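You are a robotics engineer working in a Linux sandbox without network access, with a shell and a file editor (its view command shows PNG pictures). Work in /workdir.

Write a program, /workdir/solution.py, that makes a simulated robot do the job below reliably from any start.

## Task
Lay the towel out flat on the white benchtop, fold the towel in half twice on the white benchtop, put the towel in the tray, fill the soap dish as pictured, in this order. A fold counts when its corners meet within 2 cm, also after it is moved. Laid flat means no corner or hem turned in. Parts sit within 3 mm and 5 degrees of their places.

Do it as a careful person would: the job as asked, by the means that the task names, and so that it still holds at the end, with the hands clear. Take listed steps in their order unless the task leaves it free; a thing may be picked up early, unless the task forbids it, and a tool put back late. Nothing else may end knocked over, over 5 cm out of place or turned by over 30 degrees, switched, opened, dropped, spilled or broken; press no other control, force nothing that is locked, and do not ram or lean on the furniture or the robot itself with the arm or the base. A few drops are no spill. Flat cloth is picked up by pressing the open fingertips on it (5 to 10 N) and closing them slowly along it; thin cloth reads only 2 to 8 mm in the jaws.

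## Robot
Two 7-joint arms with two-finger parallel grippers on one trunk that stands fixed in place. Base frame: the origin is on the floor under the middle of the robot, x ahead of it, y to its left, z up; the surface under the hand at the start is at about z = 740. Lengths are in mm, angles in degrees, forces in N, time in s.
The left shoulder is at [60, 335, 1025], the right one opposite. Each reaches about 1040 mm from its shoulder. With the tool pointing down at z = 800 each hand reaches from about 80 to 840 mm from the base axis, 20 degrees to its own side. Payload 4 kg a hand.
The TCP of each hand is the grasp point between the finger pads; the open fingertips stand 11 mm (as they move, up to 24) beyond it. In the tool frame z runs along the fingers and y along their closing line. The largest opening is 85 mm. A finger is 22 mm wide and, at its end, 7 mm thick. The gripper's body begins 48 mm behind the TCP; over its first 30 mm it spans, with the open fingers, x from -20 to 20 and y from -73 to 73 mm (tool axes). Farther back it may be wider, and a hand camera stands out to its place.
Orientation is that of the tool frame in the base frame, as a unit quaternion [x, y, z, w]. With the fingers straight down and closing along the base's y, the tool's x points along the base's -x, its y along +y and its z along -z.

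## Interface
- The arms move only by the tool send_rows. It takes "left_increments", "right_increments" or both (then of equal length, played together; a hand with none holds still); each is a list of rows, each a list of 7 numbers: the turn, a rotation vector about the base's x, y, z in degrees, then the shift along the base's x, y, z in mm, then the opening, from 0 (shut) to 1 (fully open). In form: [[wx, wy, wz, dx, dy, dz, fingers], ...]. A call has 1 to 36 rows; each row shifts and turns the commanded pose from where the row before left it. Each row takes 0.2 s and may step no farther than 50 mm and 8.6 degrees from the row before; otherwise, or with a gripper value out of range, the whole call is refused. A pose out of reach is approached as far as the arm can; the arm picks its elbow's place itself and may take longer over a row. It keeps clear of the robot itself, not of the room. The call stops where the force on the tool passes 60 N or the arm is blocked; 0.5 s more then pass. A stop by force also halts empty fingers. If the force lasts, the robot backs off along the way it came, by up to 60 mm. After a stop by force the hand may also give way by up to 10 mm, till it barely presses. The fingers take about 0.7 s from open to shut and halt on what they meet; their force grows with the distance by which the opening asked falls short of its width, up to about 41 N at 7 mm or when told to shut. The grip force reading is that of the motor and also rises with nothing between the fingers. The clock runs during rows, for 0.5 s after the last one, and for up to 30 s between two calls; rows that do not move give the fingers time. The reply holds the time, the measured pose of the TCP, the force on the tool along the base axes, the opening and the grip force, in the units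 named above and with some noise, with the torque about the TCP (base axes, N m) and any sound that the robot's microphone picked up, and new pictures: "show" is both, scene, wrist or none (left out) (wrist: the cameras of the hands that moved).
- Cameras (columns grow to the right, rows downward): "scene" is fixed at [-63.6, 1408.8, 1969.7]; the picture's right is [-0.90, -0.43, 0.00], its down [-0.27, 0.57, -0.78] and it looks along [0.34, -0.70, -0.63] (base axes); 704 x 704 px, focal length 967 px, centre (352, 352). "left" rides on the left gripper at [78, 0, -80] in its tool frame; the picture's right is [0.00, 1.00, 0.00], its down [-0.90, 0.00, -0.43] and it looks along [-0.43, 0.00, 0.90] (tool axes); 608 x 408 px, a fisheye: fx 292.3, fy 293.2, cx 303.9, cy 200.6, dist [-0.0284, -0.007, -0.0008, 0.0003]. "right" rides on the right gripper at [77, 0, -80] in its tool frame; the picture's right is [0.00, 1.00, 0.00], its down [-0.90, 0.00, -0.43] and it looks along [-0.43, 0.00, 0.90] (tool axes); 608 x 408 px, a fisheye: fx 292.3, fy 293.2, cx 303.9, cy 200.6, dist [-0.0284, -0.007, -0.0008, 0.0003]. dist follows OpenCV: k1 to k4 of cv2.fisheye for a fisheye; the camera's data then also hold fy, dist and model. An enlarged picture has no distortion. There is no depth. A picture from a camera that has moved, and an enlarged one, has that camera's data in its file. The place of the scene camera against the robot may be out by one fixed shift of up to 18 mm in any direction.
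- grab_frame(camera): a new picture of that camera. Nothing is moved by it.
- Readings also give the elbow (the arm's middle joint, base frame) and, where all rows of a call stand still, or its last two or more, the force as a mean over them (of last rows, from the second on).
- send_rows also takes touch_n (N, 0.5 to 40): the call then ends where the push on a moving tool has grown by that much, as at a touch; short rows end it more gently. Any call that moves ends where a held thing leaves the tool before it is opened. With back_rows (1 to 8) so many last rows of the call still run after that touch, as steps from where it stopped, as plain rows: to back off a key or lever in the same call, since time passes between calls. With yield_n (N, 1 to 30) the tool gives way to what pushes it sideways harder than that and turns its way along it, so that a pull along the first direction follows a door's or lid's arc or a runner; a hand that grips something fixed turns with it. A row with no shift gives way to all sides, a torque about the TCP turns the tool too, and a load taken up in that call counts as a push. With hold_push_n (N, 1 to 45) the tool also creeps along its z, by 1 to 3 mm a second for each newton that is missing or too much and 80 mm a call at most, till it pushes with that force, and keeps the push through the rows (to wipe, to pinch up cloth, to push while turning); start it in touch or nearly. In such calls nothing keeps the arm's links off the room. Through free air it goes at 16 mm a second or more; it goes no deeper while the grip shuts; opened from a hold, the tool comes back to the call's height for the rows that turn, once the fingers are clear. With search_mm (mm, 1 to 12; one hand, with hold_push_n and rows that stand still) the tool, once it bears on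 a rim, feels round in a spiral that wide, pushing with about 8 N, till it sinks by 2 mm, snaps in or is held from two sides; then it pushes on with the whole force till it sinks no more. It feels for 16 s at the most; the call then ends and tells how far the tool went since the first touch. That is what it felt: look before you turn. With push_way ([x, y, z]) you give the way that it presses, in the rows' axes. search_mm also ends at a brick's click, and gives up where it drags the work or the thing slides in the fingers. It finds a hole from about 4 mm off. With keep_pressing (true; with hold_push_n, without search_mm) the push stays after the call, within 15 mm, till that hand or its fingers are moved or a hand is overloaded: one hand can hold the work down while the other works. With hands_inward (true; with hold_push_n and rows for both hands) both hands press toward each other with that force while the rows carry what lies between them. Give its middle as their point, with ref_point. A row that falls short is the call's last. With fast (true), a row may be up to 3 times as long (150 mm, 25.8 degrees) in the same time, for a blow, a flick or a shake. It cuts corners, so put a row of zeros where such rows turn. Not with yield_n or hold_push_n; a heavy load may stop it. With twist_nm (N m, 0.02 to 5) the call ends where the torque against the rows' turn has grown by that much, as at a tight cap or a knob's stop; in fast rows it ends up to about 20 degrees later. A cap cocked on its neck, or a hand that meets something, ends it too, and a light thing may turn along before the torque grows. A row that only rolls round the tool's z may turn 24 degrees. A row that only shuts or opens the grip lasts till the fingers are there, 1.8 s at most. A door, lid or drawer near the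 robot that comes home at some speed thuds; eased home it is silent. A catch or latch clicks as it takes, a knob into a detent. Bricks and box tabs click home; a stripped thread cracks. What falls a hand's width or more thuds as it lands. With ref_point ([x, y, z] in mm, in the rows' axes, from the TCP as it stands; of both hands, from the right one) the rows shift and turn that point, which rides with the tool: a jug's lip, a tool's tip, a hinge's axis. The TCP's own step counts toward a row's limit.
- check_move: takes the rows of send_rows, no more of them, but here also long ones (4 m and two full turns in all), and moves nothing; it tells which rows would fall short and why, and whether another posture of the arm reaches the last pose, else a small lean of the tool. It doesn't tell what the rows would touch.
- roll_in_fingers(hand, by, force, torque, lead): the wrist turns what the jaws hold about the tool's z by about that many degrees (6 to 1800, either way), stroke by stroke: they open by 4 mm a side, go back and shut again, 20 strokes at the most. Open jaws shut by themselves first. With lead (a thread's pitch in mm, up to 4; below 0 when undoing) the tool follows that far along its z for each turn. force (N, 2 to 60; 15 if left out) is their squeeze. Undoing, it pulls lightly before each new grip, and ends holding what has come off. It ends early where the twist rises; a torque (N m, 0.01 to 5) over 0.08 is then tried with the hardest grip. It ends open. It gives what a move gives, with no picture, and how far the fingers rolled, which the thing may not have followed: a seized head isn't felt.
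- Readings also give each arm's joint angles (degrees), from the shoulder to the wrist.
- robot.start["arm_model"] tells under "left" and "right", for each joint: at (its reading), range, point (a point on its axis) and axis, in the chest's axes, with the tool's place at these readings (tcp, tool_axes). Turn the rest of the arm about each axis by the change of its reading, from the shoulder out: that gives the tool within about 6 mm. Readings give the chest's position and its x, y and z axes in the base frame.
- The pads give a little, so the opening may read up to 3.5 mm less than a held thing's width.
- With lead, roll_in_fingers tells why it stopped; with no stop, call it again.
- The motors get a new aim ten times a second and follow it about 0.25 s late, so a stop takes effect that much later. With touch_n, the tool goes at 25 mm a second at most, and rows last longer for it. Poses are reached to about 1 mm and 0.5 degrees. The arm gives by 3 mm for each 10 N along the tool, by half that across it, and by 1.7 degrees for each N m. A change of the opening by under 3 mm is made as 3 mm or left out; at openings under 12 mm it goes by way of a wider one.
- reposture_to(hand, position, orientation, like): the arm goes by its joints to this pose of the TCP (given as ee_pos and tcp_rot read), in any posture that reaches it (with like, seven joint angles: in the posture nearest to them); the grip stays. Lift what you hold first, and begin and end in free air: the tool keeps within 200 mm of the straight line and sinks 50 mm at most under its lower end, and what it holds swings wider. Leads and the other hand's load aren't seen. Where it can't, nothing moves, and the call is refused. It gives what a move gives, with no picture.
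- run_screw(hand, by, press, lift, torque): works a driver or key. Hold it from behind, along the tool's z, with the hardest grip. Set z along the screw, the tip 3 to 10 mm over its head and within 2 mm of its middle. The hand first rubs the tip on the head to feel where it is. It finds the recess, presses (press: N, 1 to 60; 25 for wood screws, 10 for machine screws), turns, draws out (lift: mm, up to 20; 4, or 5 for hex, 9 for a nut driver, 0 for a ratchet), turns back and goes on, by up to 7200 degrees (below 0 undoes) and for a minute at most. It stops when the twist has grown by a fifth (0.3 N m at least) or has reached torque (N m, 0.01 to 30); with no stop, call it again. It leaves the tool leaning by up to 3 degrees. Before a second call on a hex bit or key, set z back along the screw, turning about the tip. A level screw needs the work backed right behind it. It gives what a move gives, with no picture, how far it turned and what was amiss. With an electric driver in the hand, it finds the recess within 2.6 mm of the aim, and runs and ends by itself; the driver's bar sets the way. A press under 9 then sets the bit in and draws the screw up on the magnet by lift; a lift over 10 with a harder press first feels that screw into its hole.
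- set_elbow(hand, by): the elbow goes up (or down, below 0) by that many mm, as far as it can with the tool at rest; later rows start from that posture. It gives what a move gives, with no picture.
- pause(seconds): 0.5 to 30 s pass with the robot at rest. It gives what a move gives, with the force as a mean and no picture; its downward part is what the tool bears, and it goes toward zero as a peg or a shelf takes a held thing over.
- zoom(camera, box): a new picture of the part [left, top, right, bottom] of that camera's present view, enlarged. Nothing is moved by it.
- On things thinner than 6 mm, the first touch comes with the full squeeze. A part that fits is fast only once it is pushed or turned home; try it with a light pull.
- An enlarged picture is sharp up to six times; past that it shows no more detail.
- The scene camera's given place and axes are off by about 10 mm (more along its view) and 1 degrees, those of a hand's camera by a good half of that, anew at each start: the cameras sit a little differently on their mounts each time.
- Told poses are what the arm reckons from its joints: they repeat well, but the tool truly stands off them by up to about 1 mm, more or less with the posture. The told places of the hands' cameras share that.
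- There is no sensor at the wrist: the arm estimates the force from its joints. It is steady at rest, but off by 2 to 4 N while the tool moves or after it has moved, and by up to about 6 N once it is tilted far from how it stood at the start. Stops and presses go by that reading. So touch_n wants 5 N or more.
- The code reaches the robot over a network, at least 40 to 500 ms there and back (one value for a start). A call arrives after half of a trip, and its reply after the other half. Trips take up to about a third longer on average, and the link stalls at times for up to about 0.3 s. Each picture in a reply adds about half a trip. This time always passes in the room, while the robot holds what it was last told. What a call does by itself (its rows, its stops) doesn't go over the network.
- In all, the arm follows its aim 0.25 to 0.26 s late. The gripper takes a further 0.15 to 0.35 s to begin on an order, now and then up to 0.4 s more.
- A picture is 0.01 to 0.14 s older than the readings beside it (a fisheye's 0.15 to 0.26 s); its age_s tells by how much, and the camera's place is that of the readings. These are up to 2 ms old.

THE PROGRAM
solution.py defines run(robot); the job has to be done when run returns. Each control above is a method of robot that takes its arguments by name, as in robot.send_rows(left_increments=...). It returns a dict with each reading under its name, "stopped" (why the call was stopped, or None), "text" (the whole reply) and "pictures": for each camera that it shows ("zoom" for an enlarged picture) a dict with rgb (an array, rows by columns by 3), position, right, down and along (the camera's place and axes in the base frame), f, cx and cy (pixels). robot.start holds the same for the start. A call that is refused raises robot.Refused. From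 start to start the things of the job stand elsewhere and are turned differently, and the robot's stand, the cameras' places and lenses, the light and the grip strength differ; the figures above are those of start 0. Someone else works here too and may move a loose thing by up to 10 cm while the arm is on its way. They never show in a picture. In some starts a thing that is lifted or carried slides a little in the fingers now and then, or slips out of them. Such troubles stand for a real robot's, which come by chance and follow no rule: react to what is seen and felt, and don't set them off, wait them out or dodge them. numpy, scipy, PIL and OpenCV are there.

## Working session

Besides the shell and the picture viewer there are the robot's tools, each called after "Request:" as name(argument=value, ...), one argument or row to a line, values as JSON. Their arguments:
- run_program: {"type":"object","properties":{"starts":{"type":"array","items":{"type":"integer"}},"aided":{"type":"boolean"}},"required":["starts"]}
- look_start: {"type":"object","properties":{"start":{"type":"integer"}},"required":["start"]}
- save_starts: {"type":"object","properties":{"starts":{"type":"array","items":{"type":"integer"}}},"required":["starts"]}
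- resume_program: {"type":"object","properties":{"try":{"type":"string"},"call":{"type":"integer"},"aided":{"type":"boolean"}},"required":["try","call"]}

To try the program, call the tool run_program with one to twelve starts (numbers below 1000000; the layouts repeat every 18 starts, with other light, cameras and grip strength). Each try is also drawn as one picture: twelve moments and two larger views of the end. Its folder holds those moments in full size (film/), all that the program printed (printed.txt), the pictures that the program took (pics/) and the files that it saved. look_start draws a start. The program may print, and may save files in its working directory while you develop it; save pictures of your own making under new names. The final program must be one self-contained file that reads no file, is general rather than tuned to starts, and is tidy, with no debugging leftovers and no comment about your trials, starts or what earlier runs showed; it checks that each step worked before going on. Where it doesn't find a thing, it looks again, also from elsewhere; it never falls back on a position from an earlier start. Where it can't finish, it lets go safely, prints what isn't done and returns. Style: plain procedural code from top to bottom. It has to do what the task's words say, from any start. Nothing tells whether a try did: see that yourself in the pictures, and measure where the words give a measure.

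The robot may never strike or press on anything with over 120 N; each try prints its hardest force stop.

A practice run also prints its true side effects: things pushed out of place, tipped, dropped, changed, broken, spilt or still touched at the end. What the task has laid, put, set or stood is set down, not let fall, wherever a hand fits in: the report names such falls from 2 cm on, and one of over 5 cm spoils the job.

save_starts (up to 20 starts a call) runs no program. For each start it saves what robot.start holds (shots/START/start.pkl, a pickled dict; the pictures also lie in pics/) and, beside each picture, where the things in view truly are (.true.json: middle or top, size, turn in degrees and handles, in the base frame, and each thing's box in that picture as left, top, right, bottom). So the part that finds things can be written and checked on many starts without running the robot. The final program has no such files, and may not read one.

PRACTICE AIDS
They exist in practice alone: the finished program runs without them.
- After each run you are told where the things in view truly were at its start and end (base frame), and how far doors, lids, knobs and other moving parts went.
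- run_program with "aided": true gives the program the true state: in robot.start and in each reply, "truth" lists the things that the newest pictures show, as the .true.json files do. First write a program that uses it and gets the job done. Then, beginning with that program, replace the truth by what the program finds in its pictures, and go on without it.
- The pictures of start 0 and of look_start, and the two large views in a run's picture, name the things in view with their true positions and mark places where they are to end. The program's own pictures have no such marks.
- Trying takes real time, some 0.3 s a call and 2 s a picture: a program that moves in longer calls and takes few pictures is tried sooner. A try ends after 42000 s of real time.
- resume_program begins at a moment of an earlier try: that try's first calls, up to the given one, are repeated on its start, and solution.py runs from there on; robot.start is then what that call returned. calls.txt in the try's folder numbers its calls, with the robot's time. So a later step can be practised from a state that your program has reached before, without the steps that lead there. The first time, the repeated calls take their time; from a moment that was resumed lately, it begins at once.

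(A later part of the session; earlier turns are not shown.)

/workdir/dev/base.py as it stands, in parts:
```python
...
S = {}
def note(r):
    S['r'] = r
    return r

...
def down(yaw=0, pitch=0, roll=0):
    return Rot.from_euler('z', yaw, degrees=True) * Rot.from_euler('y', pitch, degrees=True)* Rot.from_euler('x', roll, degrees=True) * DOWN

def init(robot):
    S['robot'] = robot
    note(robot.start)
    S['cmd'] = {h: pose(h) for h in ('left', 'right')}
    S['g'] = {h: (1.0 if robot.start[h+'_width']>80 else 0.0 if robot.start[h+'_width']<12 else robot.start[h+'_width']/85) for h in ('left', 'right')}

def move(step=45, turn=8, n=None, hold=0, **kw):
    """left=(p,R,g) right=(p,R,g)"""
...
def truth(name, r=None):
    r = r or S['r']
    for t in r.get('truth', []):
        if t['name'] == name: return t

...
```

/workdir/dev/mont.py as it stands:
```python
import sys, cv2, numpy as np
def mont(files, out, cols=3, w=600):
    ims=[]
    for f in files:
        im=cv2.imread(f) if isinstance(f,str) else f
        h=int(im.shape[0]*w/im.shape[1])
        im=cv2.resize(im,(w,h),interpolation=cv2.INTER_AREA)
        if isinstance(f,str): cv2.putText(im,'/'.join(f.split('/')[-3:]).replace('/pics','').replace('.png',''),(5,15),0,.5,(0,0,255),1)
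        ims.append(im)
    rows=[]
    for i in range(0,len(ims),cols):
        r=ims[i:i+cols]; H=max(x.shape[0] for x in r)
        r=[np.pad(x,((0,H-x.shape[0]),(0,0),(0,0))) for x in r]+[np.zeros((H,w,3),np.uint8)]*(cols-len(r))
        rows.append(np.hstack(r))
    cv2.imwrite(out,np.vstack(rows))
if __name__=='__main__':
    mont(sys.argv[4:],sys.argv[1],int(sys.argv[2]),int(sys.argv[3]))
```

View /workdir/view/a.png

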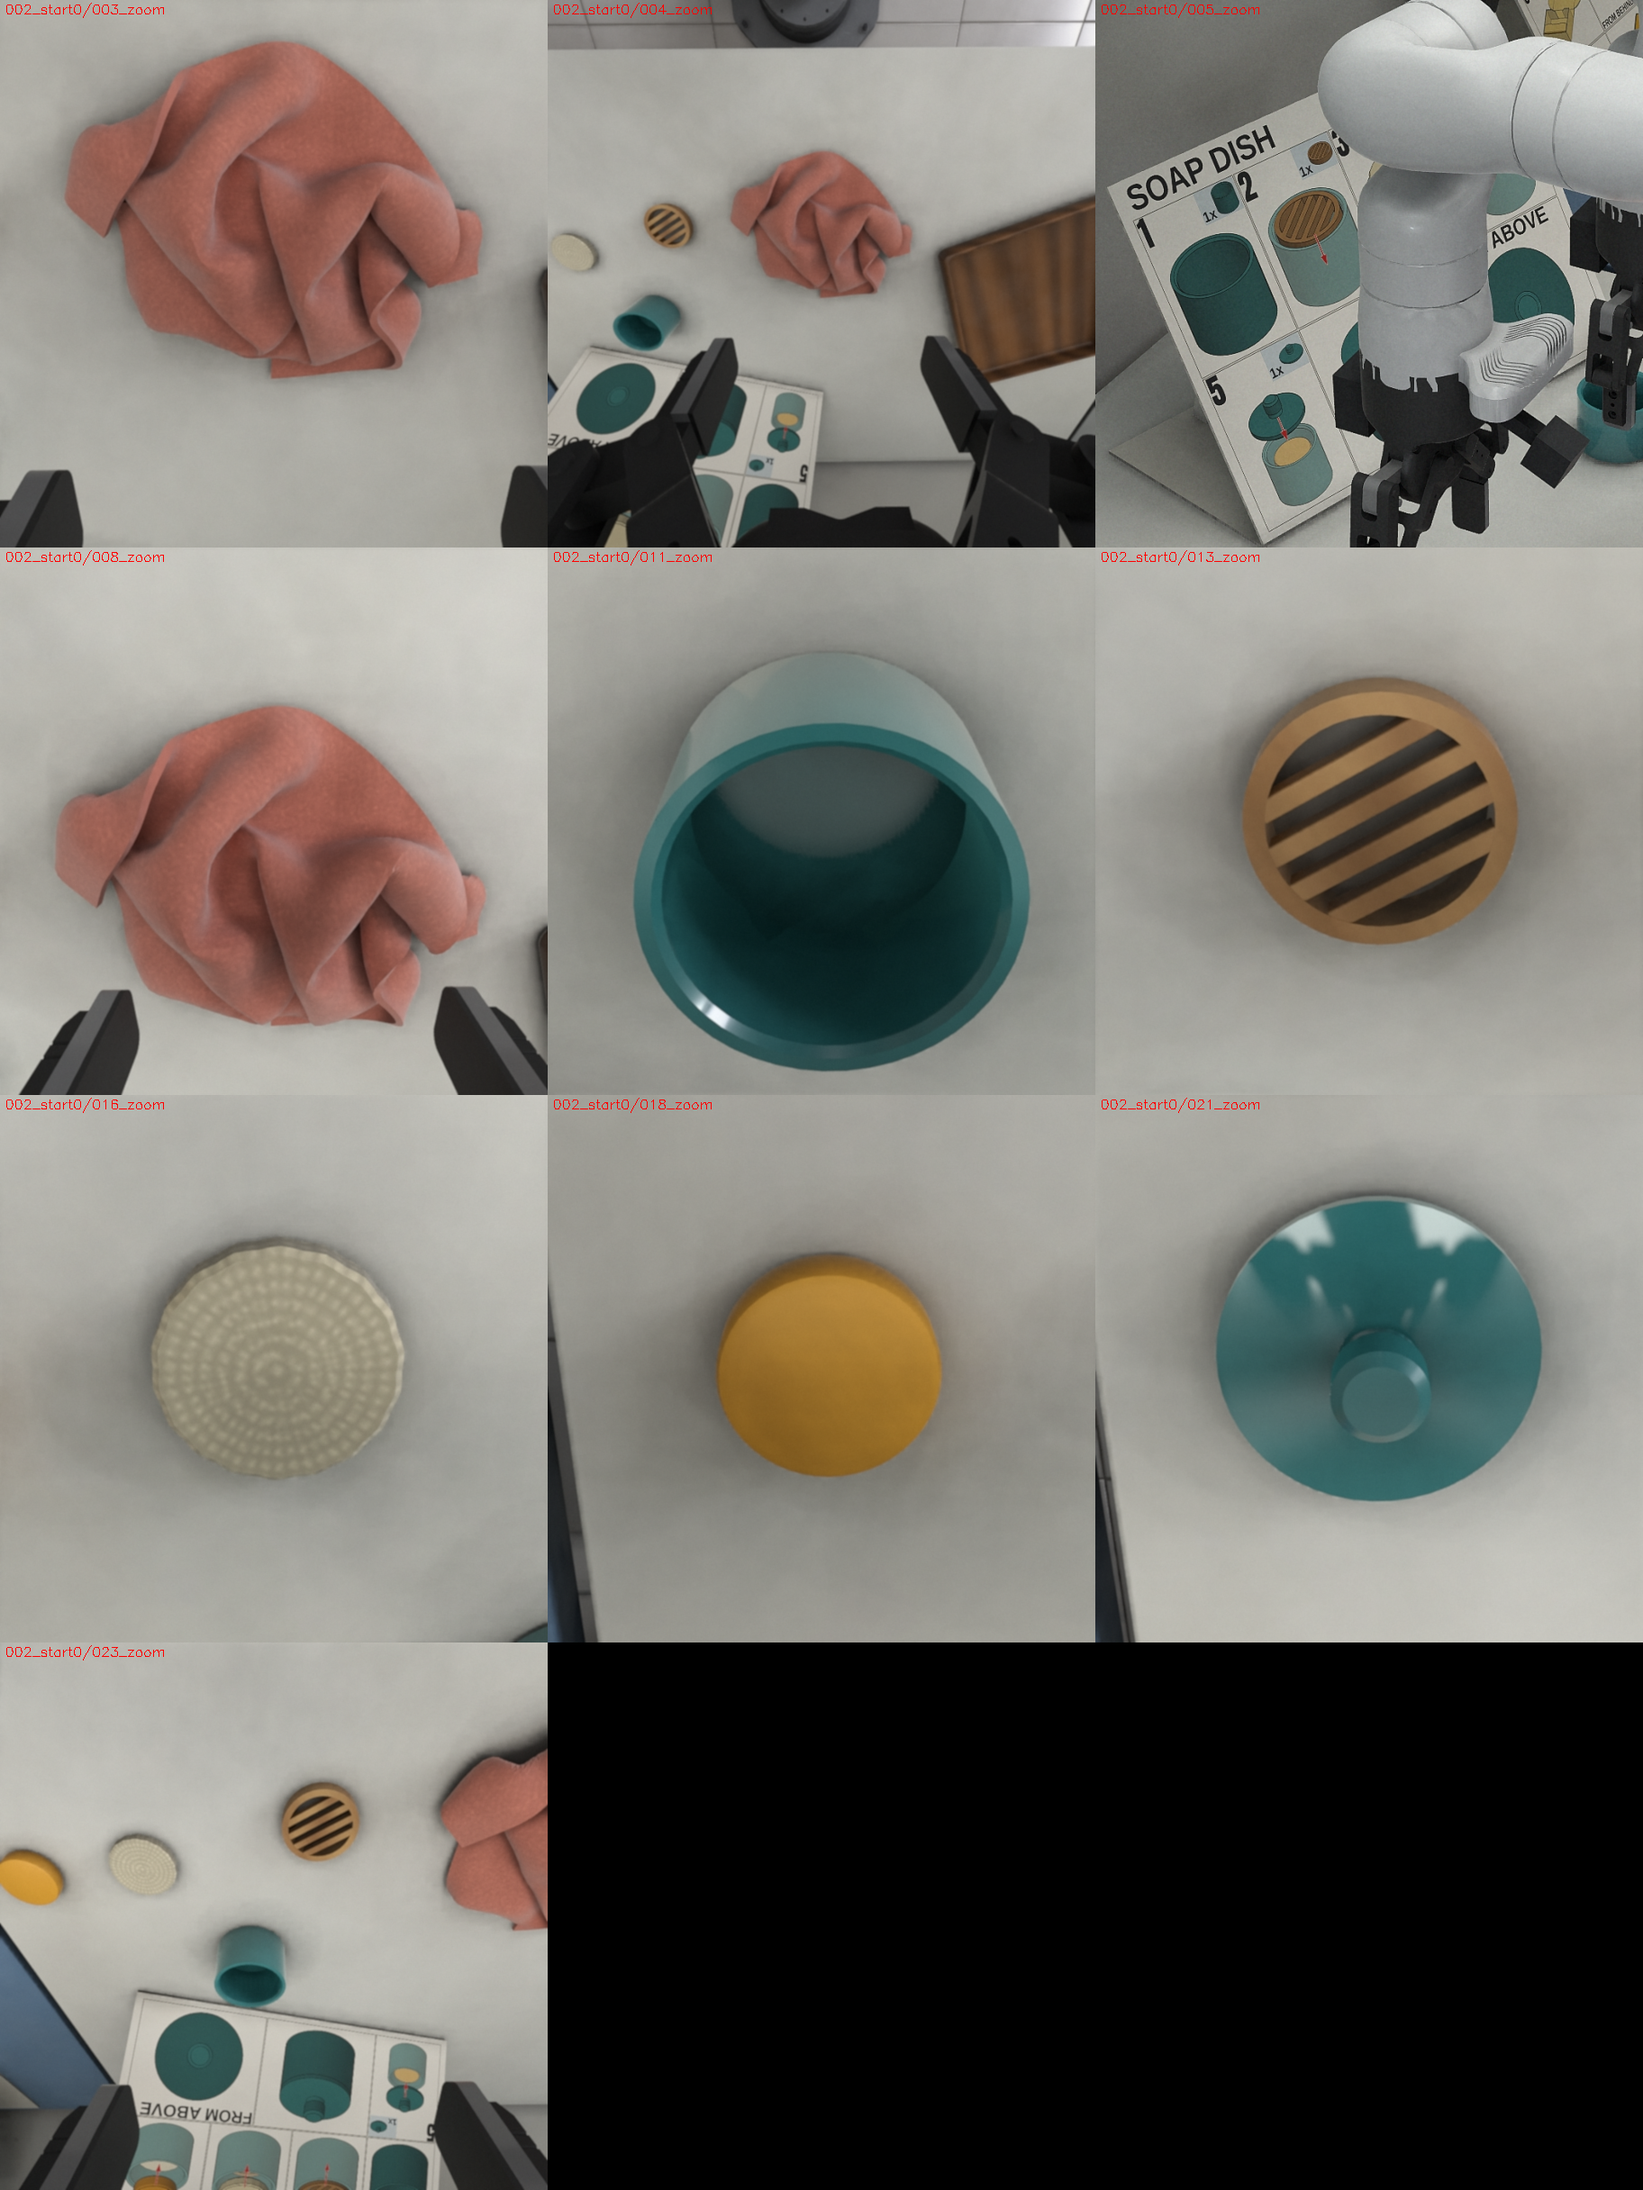

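```bash
cd /workdir; cat > dev/e2.py <<'EOF'
def st(tag):
    r=S['r']; t=truth('towel')
    print(tag, r['clock'], 'L',r['left_ee_pos'],r['left_width'],r['left_ft_force'],r['left_grip_force'],'R',r['right_ee_pos'],r['right_width'],r['right_ft_force'], r['stopped'], t and (t['own_corners'],t['lies_open']))
def run(robot):
    init(robot)
    tw = truth('towel')
    c = np.array(tw['own_corners'][0]) + [-8, 12, 0]
    move(left=([c[0], c[1]+350, 1050], down(), 1))
    move(right=([c[0], c[1], 850], down(90), .4), show='wrist'); st('above')
    move(right=([c[0], c[1], 775], None, None), show='wrist'); st('near')
    r=move(right=([c[0], c[1], 750], None, None), touch_n=5, step=5); st('touch'); print(r['text'])
    r=move(right=(None, None, 0), n=8, hold=3, hold_push_n=7, show='both'); st('shut'); print(r['text'])
    move(right=([c[0], c[1], 850], None, None), step=20, show='both'); st('lift')
    move(right=([c[0]-80, c[1], 1250], None, None), step=30, show='both'); st('lift')
    r=robot.pause(seconds=2); note(r)
    r=note(dict(S['r'],**robot.grab_frame(camera='scene'))); st('hang')
    move(left=([c[0]-80, c[1]+330, 1000], down(0,0,-90), 1), show='both'); st('look')
EOF
cat dev/base.py dev/e2.py > solution.py
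```

```text
(no output)
```

Request:
run_program(
  starts=[0],
  aided=true,
)

```text
start 0: the program ran to its end; ended at 28 s after 10 calls; force stops 0; side effects: none; picture: runs/003_start0/film.png
truly, at the start (base frame, mm): towel middle [573.0, 41.0, 762.0], its own corners [[672.0, 36.0, 743.0], [551.0, -56.0, 743.0], [566.0, -57.0, 761.0], [598.0, 165.0, 743.0]], 28% lying open; white benchtop top [750.0, 60.0, 740.0], turned -90.0 degrees; wash tray top [683.0, 357.0, 746.0], turned -68.0 degrees; soap dish middle [700.0, -226.0, 765.0], turned -168.0 degrees; drain grid middle [556.0, -166.0, 746.0], turned -150.0 degrees; loofah pad middle [593.0, -311.0, 745.0], turned -32.0 degrees; round soap middle [602.0, -409.0, 748.0], turned -165.0 degrees; dish lid middle [429.0, -406.0, 754.0], turned 177.0 degrees; turmeric carton middle [500.0, -615.0, 749.0], turned -82.0 degrees
truly, at the end (base frame, mm): towel middle [573.0, 41.0, 762.0], its own corners [[672.0, 36.0, 743.0], [553.0, -57.0, 743.0], [566.0, -57.0, 762.0], [598.0, 165.0, 743.0]], 28% lying open; white benchtop top [750.0, 60.0, 740.0], turned -90.0 degrees; wash tray top [683.0, 357.0, 746.0], turned -68.0 degrees; soap dish middle [700.0, -226.0, 765.0], turned -168.0 degrees; drain grid middle [556.0, -166.0, 746.0], turned -150.0 degrees; loofah pad middle [593.0, -311.0, 745.0], turned -32.0 degrees; round soap middle [602.0, -409.0, 748.0], turned -165.0 degrees; dish lid middle [429.0, -406.0, 754.0], turned 177.0 degrees; tray middle [683.0, 357.0, 754.0], turned -68.0 degrees; soap leaflet middle [916.0, -189.0, 873.0], turned -106.0 degrees
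left_ft_torque: [0.3, -0.03, 0.09]
left_width: 85.2
left_grip_force: 0.0
left_joint angles: [-17.4, 48.2, -37.0, 38.2, 27.0, 99.0, 175.4]
left_elbow: [355.0, 429.8, 1308.1]
right_ee_pos: [593.3, -68.1, 815.3]
right_tcp_rot: [-0.507, 0.862, 0.0, 0.001]
right_ft_force: [-0.6, 0.5, 0.9]
right_ft_torque: [0.02, -0.08, 0.18]
right_width: 34.0
right_grip_force: 0.0
right_joint angles: [-2.0, 83.7, -95.7, 69.4, 86.2, 97.4, 173.0]
right_elbow: [477.0, -357.0, 1076.9]
right joints allow a turn about the tool's z of: [350.0, 0.0]
chest position: [0.0, 0.0, 1024.6]
chest axes: [[1.0, 0.0, 0.0], [0.0, 1.0, 0.0], [0.0, 0.0, 1.0]]
shut 15.1 L [663.3, 398.2, 1050.6] 85.2 [-0.5, -0.4, 0.9] 0.1 R [593.5, -68.0, 772.7] 0.0 [0.3, 0.1, 1.2] None ([[672.0, 36.0, 743.0], [551.0, -56.0, 743.0], [566.0, -57.0, 762.0], [598.0, 165.0, 743.0]], 0.28)
clock: 15.1
left_ee_pos: [663.3, 398.2, 1050.6]
left_tcp_rot: [0.0, 1.0, 0.0, 0.0]
left_ft_force: [-0.5, -0.4, 0.9]
left_mean force: [-0.52, -0.51, 0.98]
left_ft_torque: [0.31, -0.03, 0.09]
left_width: 85.2
left_grip_force: 0.1
left_joint angles: [-17.4, 48.2, -37.0, 38.1, 27.0, 99.0, 175.4]
left_elbow: [355.2, 429.0, 1308.1]
right_ee_pos: [593.5, -68.0, 772.7]
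right_tcp_rot: [-0.506, 0.863, 0.0, 0.0]
right_ft_force: [0.3, 0.1, 1.2]
right_mean force: [0.14, -0.02, 0.36]
right_ft_torque: [0.01, -0.12, 0.17]
right_width: 0.0
right_grip_force: 30.9
right_joint angles: [-2.4, 86.7, -92.7, 70.7, 87.8, 93.6, 172.4]
right_elbow: [479.1, -359.9, 1055.9]
right joints allow a turn about the tool's z of: [350.0, 0.0]
chest position: [0.0, 0.0, 1024.6]
chest axes: [[1.0, 0.0, 0.0], [0.0, 1.0, 0.0], [0.0, 0.0, 1.0]]
lift 16.9 L [663.3, 398.2, 1050.7] 85.2 [-0.5, -0.5, 1.0] 0.1 R [610.1, -41.5, 790.5] 0.0 [1.3, -0.8, -0.6] None ([[672.0, 36.0, 743.0], [554.0, -57.0, 743.0], [566.0, -57.0, 762.0], [598.0, 165.0, 743.0]], 0.28)
lift 20.0 L [663.3, 397.9, 1050.7] 85.2 [-0.8, -0.3, 0.9] 0.1 R [558.6, -42.6, 1037.7] 0.0 [0.5, -0.2, 0.4] None ([[672.0, 36.0, 743.0], [553.0, -57.0, 743.0], [566.0, -57.0, 762.0], [598.0, 165.0, 743.0]], 0.28)
hang 23.3 L [663.4, 398.0, 1050.6] 85.2 [-0.7, -0.2, 0.8] 0.0 R [558.9, -42.7, 1037.8] 0.0 [1.3, 0.3, 0.6] None ([[672.0, 36.0, 743.0], [553.0, -57.0, 743.0], [566.0, -57.0, 762.0], [598.0, 165.0, 743.0]], 0.28)
look 27.4 L [582.7, 378.3, 1000.1] 85.2 [-0.7, 1.9, 0.6] 0.1 R [558.8, -42.5, 1037.8] 0.0 [0.2, 0.5, 0.7] None ([[672.0, 36.0, 743.0], [553.0, -57.0, 743.0], [566.0, -57.0, 762.0], [598.0, 165.0, 743.0]], 0.28)
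```

```bash
cd /workdir; d=$(ls -d runs/* | tail -1); python3 dev/mont.py view/a.png 4 480 $(ls $d/pics/*.png | tail -n +4)
```

```text
(no output)
```

View /workdir/view/a.png

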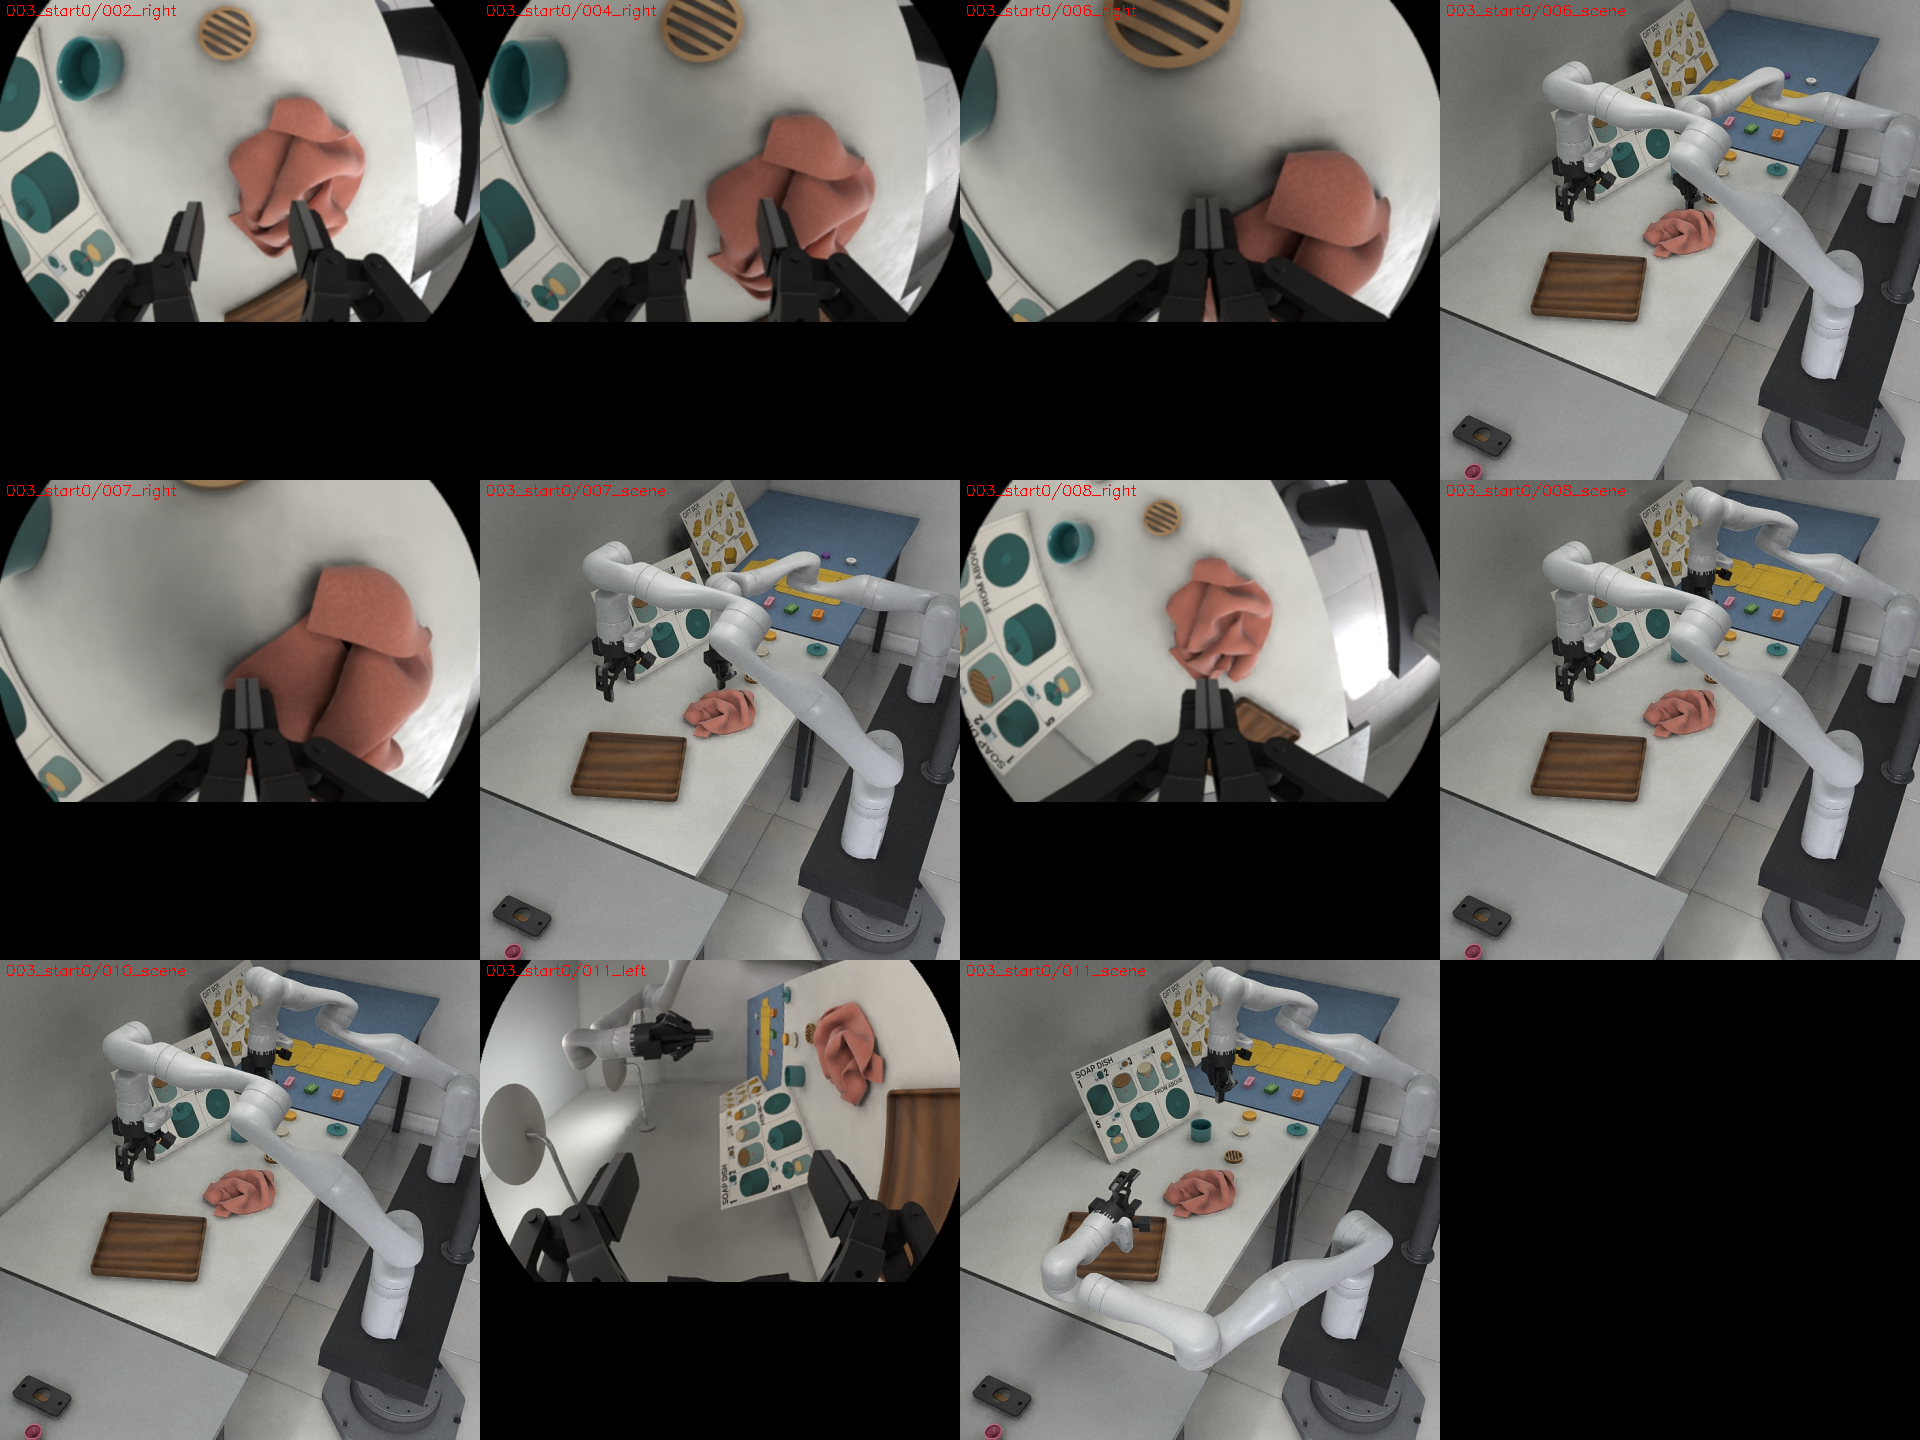

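```bash
cd /workdir; d=$(ls -d runs/* | tail -1); head -40 $d/printed.txt | cut -c1-400; ls -la --time-style=full-iso $d $d/pics | head -30
```

```text
above 6.3 L [663.3, 398.2, 1050.6] 85.2 [-0.2, -0.6, 1.0] 0.0 R [593.4, -68.0, 915.2] 46.8 [0.8, 1.1, -0.4] None ([[672.0, 36.0, 743.0], [551.0, -56.0, 743.0], [566.0, -57.0, 761.0], [598.0, 165.0, 743.0]], 0.28)
near 8.3 L [663.3, 398.1, 1050.6] 85.2 [-0.4, -0.5, 0.9] 0.1 R [593.3, -67.5, 840.5] 34.0 [-0.7, -1.2, -2.2] None ([[672.0, 36.0, 743.0], [551.0, -56.0, 743.0], [566.0, -57.0, 761.0], [598.0, 165.0, 743.0]], 0.28)
touch 10.4 L [663.3, 398.2, 1050.6] 85.2 [-0.5, -0.4, 0.9] 0.0 R [593.3, -68.1, 815.3] 34.0 [-0.6, 0.5, 0.9] None ([[672.0, 36.0, 743.0], [551.0, -56.0, 743.0], [566.0, -57.0, 761.0], [598.0, 165.0, 743.0]], 0.28)
clock: 10.4
left_ee_pos: [663.3, 398.2, 1050.6]
left_tcp_rot: [0.0, 1.0, 0.0, 0.0]
left_ft_force: [-0.5, -0.4, 0.9]
left_ft_torque: [0.3, -0.03, 0.09]
left_width: 85.2
left_grip_force: 0.0
left_joint angles: [-17.4, 48.2, -37.0, 38.2, 27.0, 99.0, 175.4]
left_elbow: [355.0, 429.8, 1308.1]
right_ee_pos: [593.3, -68.1, 815.3]
right_tcp_rot: [-0.507, 0.862, 0.0, 0.001]
right_ft_force: [-0.6, 0.5, 0.9]
right_ft_torque: [0.02, -0.08, 0.18]
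right_width: 34.0
right_grip_force: 0.0
right_joint angles: [-2.0, 83.7, -95.7, 69.4, 86.2, 97.4, 173.0]
right_elbow: [477.0, -357.0, 1076.9]
right joints allow a turn about the tool's z of: [350.0, 0.0]
chest position: [0.0, 0.0, 1024.6]
chest axes: [[1.0, 0.0, 0.0], [0.0, 1.0, 0.0], [0.0, 0.0, 1.0]]
shut 15.1 L [663.3, 398.2, 1050.6] 85.2 [-0.5, -0.4, 0.9] 0.1 R [593.5, -68.0, 772.7] 0.0 [0.3, 0.1, 1.2] None ([[672.0, 36.0, 743.0], [551.0, -56.0, 743.0], [566.0, -57.0, 762.0], [598.0, 165.0, 743.0]], 0.28)
clock: 15.1
left_ee_pos: [663.3, 398.2, 1050.6]
left_tcp_rot: [0.0, 1.0, 0.0, 0.0]
left_ft_force: [-0.5, -0.4, 0.9]
left_mean force: [-0.52, -0.51, 0.98]
left_ft_torque: [0.31, -0.03, 0.09]
left_width: 85.2
left_grip_force: 0.1
left_joint angles: [-17.4, 48.2, -37.0, 38.1, 27.0, 99.0, 175.4]
left_elbow: [355.2, 429.0, 1308.1]
right_ee_pos: [593.5, -68.0, 772.7]
right_tcp_rot: [-0.506, 0.863, 0.0, 0.0]
right_ft_force: [0.3, 0.1, 1.2]
right_mean force: [0.14, -0.02, 0.36]
right_ft_torque: [0.01, -0.12, 0.17]
right_width: 0.0
runs/003_start0:
total 908
drwxr-xr-x 4 agent agent   4096 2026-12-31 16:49:50.762024808 +0000 .
drwxr-xr-x 4 agent agent   4096 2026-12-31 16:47:59.222020103 +0000 ..
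-rw-r--r-- 1 agent agent    185 1970-01-01 00:00:00.000000000 +0000 calls.txt
drwxr-xr-x 2 agent agent   4096 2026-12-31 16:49:50.754024808 +0000 film
-rw-r--r-- 1 agent agent 901075 1970-01-01 00:00:00.000000000 +0000 film.png
drwxr-xr-x 2 agent agent   4096 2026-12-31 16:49:24.139639752 +0000 pics
-rw-r--r-- 1 agent agent   3257 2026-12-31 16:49:24.162023686 +0000 printed.txt
-rw-r--r-- 1 agent agent   3169 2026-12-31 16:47:59.226890088 +0000 solution.py

runs/003_start0/pics:
total 6968
drwxr-xr-x 2 agent agent   4096 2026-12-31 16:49:24.139639752 +0000 .
drwxr-xr-x 4 agent agent   4096 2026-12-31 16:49:50.762024808 +0000 ..
-rw-r--r-- 1 agent agent    271 1970-01-01 00:00:00.000000000 +0000 000_left.json
-rw-r--r-- 1 agent agent 317622 1970-01-01 00:00:00.000000000 +0000 000_left.png
-rw-r--r-- 1 agent agent    272 1970-01-01 00:00:00.000000000 +0000 000_right.json
-rw-r--r-- 1 agent agent 290842 1970-01-01 00:00:00.000000000 +0000 000_right.png
-rw-r--r-- 1 agent agent    197 1970-01-01 00:00:00.000000000 +0000 000_scene.json
-rw-r--r-- 1 agent agent 794304 1970-01-01 00:00:00.000000000 +0000 000_scene.png
-rw-r--r-- 1 agent agent    270 1970-01-01 00:00:00.000000000 +0000 002_right.json
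-rw-r--r-- 1 agent agent 288082 1970-01-01 00:00:00.000000000 +0000 002_right.png
-rw-r--r-- 1 agent agent    269 1970-01-01 00:00:00.000000000 +0000 004_right.json
-rw-r--r-- 1 agent agent 275809 1970-01-01 00:00:00.000000000 +0000 004_right.png
-rw-r--r-- 1 agent agent    272 1970-01-01 00:00:00.000000000 +0000 006_right.json
-rw-r--r-- 1 agent agent 260860 1970-01-01 00:00:00.000000000 +0000 006_right.png
-rw-r--r-- 1 agent agent    197 1970-01-01 00:00:00.000000000 +0000 006_scene.json
-rw-r--r-- 1 agent agent 788035 1970-01-01 00:00:00.000000000 +0000 006_scene.png
-rw-r--r-- 1 agent agent    273 1970-01-01 00:00:00.000000000 +0000 007_right.json
```

```bash
cd /workdir; cat > dev/e2.py <<'EOF'
def st(tag):
    r=S['r']; t=truth('towel')
    print(tag, r['clock'], 'L',r['left_ee_pos'],r['left_width'],r['left_ft_force'],'R',r['right_ee_pos'],r['right_width'],r['right_ft_force'], r['stopped'], t and ([[int(x) for x in c] for c in t['own_corners']],t['lies_open']))
def run(robot):
    init(robot)
    tw = truth('towel')
    c = np.array(tw['own_corners'][0]) + [-6, 14, 0]
    move(left=([c[0]-100, c[1]+350, 1050], down(), 1), right=([c[0], c[1], 850], down(0), .4), show='wrist'); st('above')
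    move(right=([c[0], c[1], 772], None, None)); st('near')
    r=move(right=([c[0], c[1], 750], None, None), touch_n=5, step=5, show='wrist'); st('touch')
    r=move(right=(None, None, 0), n=8, hold=3, hold_push_n=7, show='wrist'); st('shut'); print(r['text'])
    move(right=([c[0], c[1], 850], None, None), step=20, show='both'); st('lift')
    move(right=([c[0]-100, c[1], 1250], None, None), step=30, show='both'); st('lift')
    move(left=([c[0]-100, c[1]+330, 1000], down(0,0,-90), 1), show='both'); st('look')
    r=robot.zoom(camera='left', box=[104, 0, 504, 400])
    move(right=(None, down(-60), None), hold=5); r=robot.zoom(camera='left', box=[104, 0, 504, 400]);st('turn')
    move(right=(None, down(-120), None), hold=5); r=robot.zoom(camera='left', box=[104, 0, 504, 400]);st('turn')
    move(right=(None, down(0), None), hold=5); r=robot.zoom(camera='left', box=[104, 0, 504, 400]);st('turn')
EOF
cat dev/base.py dev/e2.py > solution.py
```

```text
(no output)
```

Request:
run_program(
  starts=[0],
  aided=true,
)

```text
start 0: the program ran to its end; ended at 38 s after 14 calls; force stops 0; side effects: wash towel is still touched; picture: runs/004_start0/film.png
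truly, at the start (base frame, mm): towel middle [573.0, 41.0, 762.0], its own corners [[672.0, 36.0, 743.0], [551.0, -56.0, 743.0], [566.0, -57.0, 761.0], [598.0, 165.0, 743.0]], 28% lying open; white benchtop top [750.0, 60.0, 740.0], turned -90.0 degrees; wash tray top [683.0, 357.0, 746.0], turned -68.0 degrees; soap dish middle [700.0, -226.0, 765.0], turned -168.0 degrees; drain grid middle [556.0, -166.0, 746.0], turned -150.0 degrees; loofah pad middle [593.0, -311.0, 745.0], turned -32.0 degrees; round soap middle [602.0, -409.0, 748.0], turned -165.0 degrees; dish lid middle [429.0, -406.0, 754.0], turned 177.0 degrees; turmeric carton middle [500.0, -615.0, 749.0], turned -82.0 degrees
truly, at the end (base frame, mm): towel middle [575.0, 30.0, 792.0], its own corners [[631.0, 47.0, 972.0], [551.0, -67.0, 743.0], [507.0, -92.0, 784.0], [647.0, 165.0, 745.0]], 33% lying open; white benchtop top [750.0, 60.0, 740.0], turned -90.0 degrees; wash tray top [683.0, 357.0, 746.0], turned -68.0 degrees; soap dish middle [700.0, -226.0, 765.0], turned -168.0 degrees; drain grid middle [556.0, -166.0, 746.0], turned -150.0 degrees; loofah pad middle [593.0, -311.0, 745.0], turned -32.0 degrees; round soap middle [602.0, -409.0, 748.0], turned -165.0 degrees; dish lid middle [429.0, -406.0, 754.0], turned 177.0 degrees; tray middle [683.0, 357.0, 754.0], turned -68.0 degrees; soap leaflet middle [916.0, -189.0, 873.0], turned -106.0 degrees
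se now lies on the row's line, as far along as the tool got
touch 6.7 L [565.9, 400.2, 1050.1] 85.2 [0.2, -0.8, 0.1] R [666.1, 50.8, 766.1] 34.0 [-0.9, 0.2, 2.8] stopped in row 4 (right hand): the force on the tool changed by as much as was asked; the commanded pose now lies on the row's line, as far along as the tool got ([[672, 37, 743], [551, -56, 743], [566, -57, 762], [598, 165, 743]], 0.28)
shut 12.3 L [565.7, 400.2, 1050.2] 85.2 [-0.1, -0.8, 0.0] R [665.8, 52.3, 766.3] 4.0 [0.1, 0.8, 7.0] None ([[672, 52, 743], [550, -56, 743], [565, -58, 762], [598, 165, 743]], 0.27)
clock: 12.3
left_ee_pos: [565.7, 400.2, 1050.2]
left_tcp_rot: [0.0, 1.0, 0.0, 0.0]
left_ft_force: [-0.1, -0.8, 0.0]
left_mean force: [0.01, -0.76, 0.05]
left_ft_torque: [0.23, 0.05, 0.12]
left_width: 85.2
left_grip_force: 0.1
left_joint angles: [-26.4, 32.0, -33.9, 67.6, 17.3, 85.3, 175.2]
left_elbow: [254.1, 432.8, 1384.0]
right_ee_pos: [665.8, 52.3, 766.3]
right_tcp_rot: [-0.002, 1.0, 0.004, 0.001]
right_ft_force: [0.1, 0.8, 7.0]
right_mean force: [-0.19, 1.11, 7.17]
right_ft_torque: [0.08, 0.06, 0.02]
right_width: 4.0
right_grip_force: 40.9
right_joint angles: [23.6, 80.9, -57.1, 24.8, 56.0, 84.9, 136.0]
right_elbow: [442.9, -172.1, 1095.9]
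right joints allow a turn about the tool's z of: [320.0, -40.0]
chest position: [-0.1, 0.0, 1024.6]
chest axes: [[1.0, 0.0, 0.0002], [0.0, 1.0, 0.0], [-0.0002, 0.0, 1.0]]
lift 14.5 L [565.9, 400.2, 1050.1] 85.2 [0.0, -0.8, 0.1] R [665.6, 48.0, 844.8] 4.0 [-0.7, 0.8, 0.0] None ([[672, 47, 821], [548, -64, 743], [507, -93, 784], [595, 165, 743]], 0.31)
lift 17.0 L [565.9, 400.2, 1050.0] 85.2 [-0.3, -0.6, 0.1] R [625.8, 47.0, 997.2] 4.0 [-0.4, -0.3, -1.5] None ([[632, 46, 974], [551, -67, 743], [507, -93, 784], [647, 156, 744]], 0.32)
look 20.7 L [565.2, 380.6, 999.6] 85.2 [-0.5, 2.1, -1.1] R [626.5, 46.9, 997.3] 4.0 [-1.6, 0.6, 0.1] None ([[633, 46, 974], [551, -67, 743], [508, -93, 784], [647, 157, 744]], 0.32)
turn 25.6 L [565.2, 380.6, 999.5] 85.2 [-0.5, 2.1, -0.9] R [625.8, 46.3, 996.4] 3.6 [0.6, -1.4, 0.2] None ([[628, 42, 973], [551, -67, 743], [507, -93, 784], [646, 163, 744]], 0.33)
turn 30.9 L [565.2, 380.6, 999.5] 85.2 [-0.7, 2.1, -0.9] R [624.7, 46.9, 996.2] 3.6 [0.3, -0.1, 0.1] None ([[622, 44, 972], [551, -67, 743], [507, -92, 784], [646, 168, 747]], 0.33)
turn 37.2 L [565.2, 380.5, 999.5] 85.2 [-0.7, 2.1, -0.8] R [626.2, 47.3, 996.0] 3.6 [0.6, -1.0, 0.1] None ([[631, 47, 972], [551, -67, 743], [507, -92, 784], [647, 165, 745]], 0.33)
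```

```bash
cd /workdir; d=$(ls -d runs/* | tail -1); head -3 $d/printed.txt; python3 dev/mont.py view/a.png 4 480 $(ls $d/pics/*.png | tail -n +5)
```

```text
above 3.3 L [565.8, 401.0, 1049.8] 85.2 [0.0, -1.1, 0.0] R [665.7, 50.8, 849.7] 34.0 [0.3, 0.8, -2.5] None ([[672, 36, 743], [551, -56, 743], [566, -57, 761], [598, 165, 743]], 0.28)
near 5.0 L [565.9, 400.2, 1050.1] 85.2 [0.4, -0.8, 0.0] R [665.7, 51.0, 772.1] 34.0 [0.4, 1.1, 1.2] None ([[672, 36, 743], [551, -56, 743], [566, -57, 762], [598, 165, 743]], 0.28)
stopped stopped in row 4 (right hand): the force on the tool changed by as much as was asked; the commanded pose now lies on the row's line, as far along as the tool got
```

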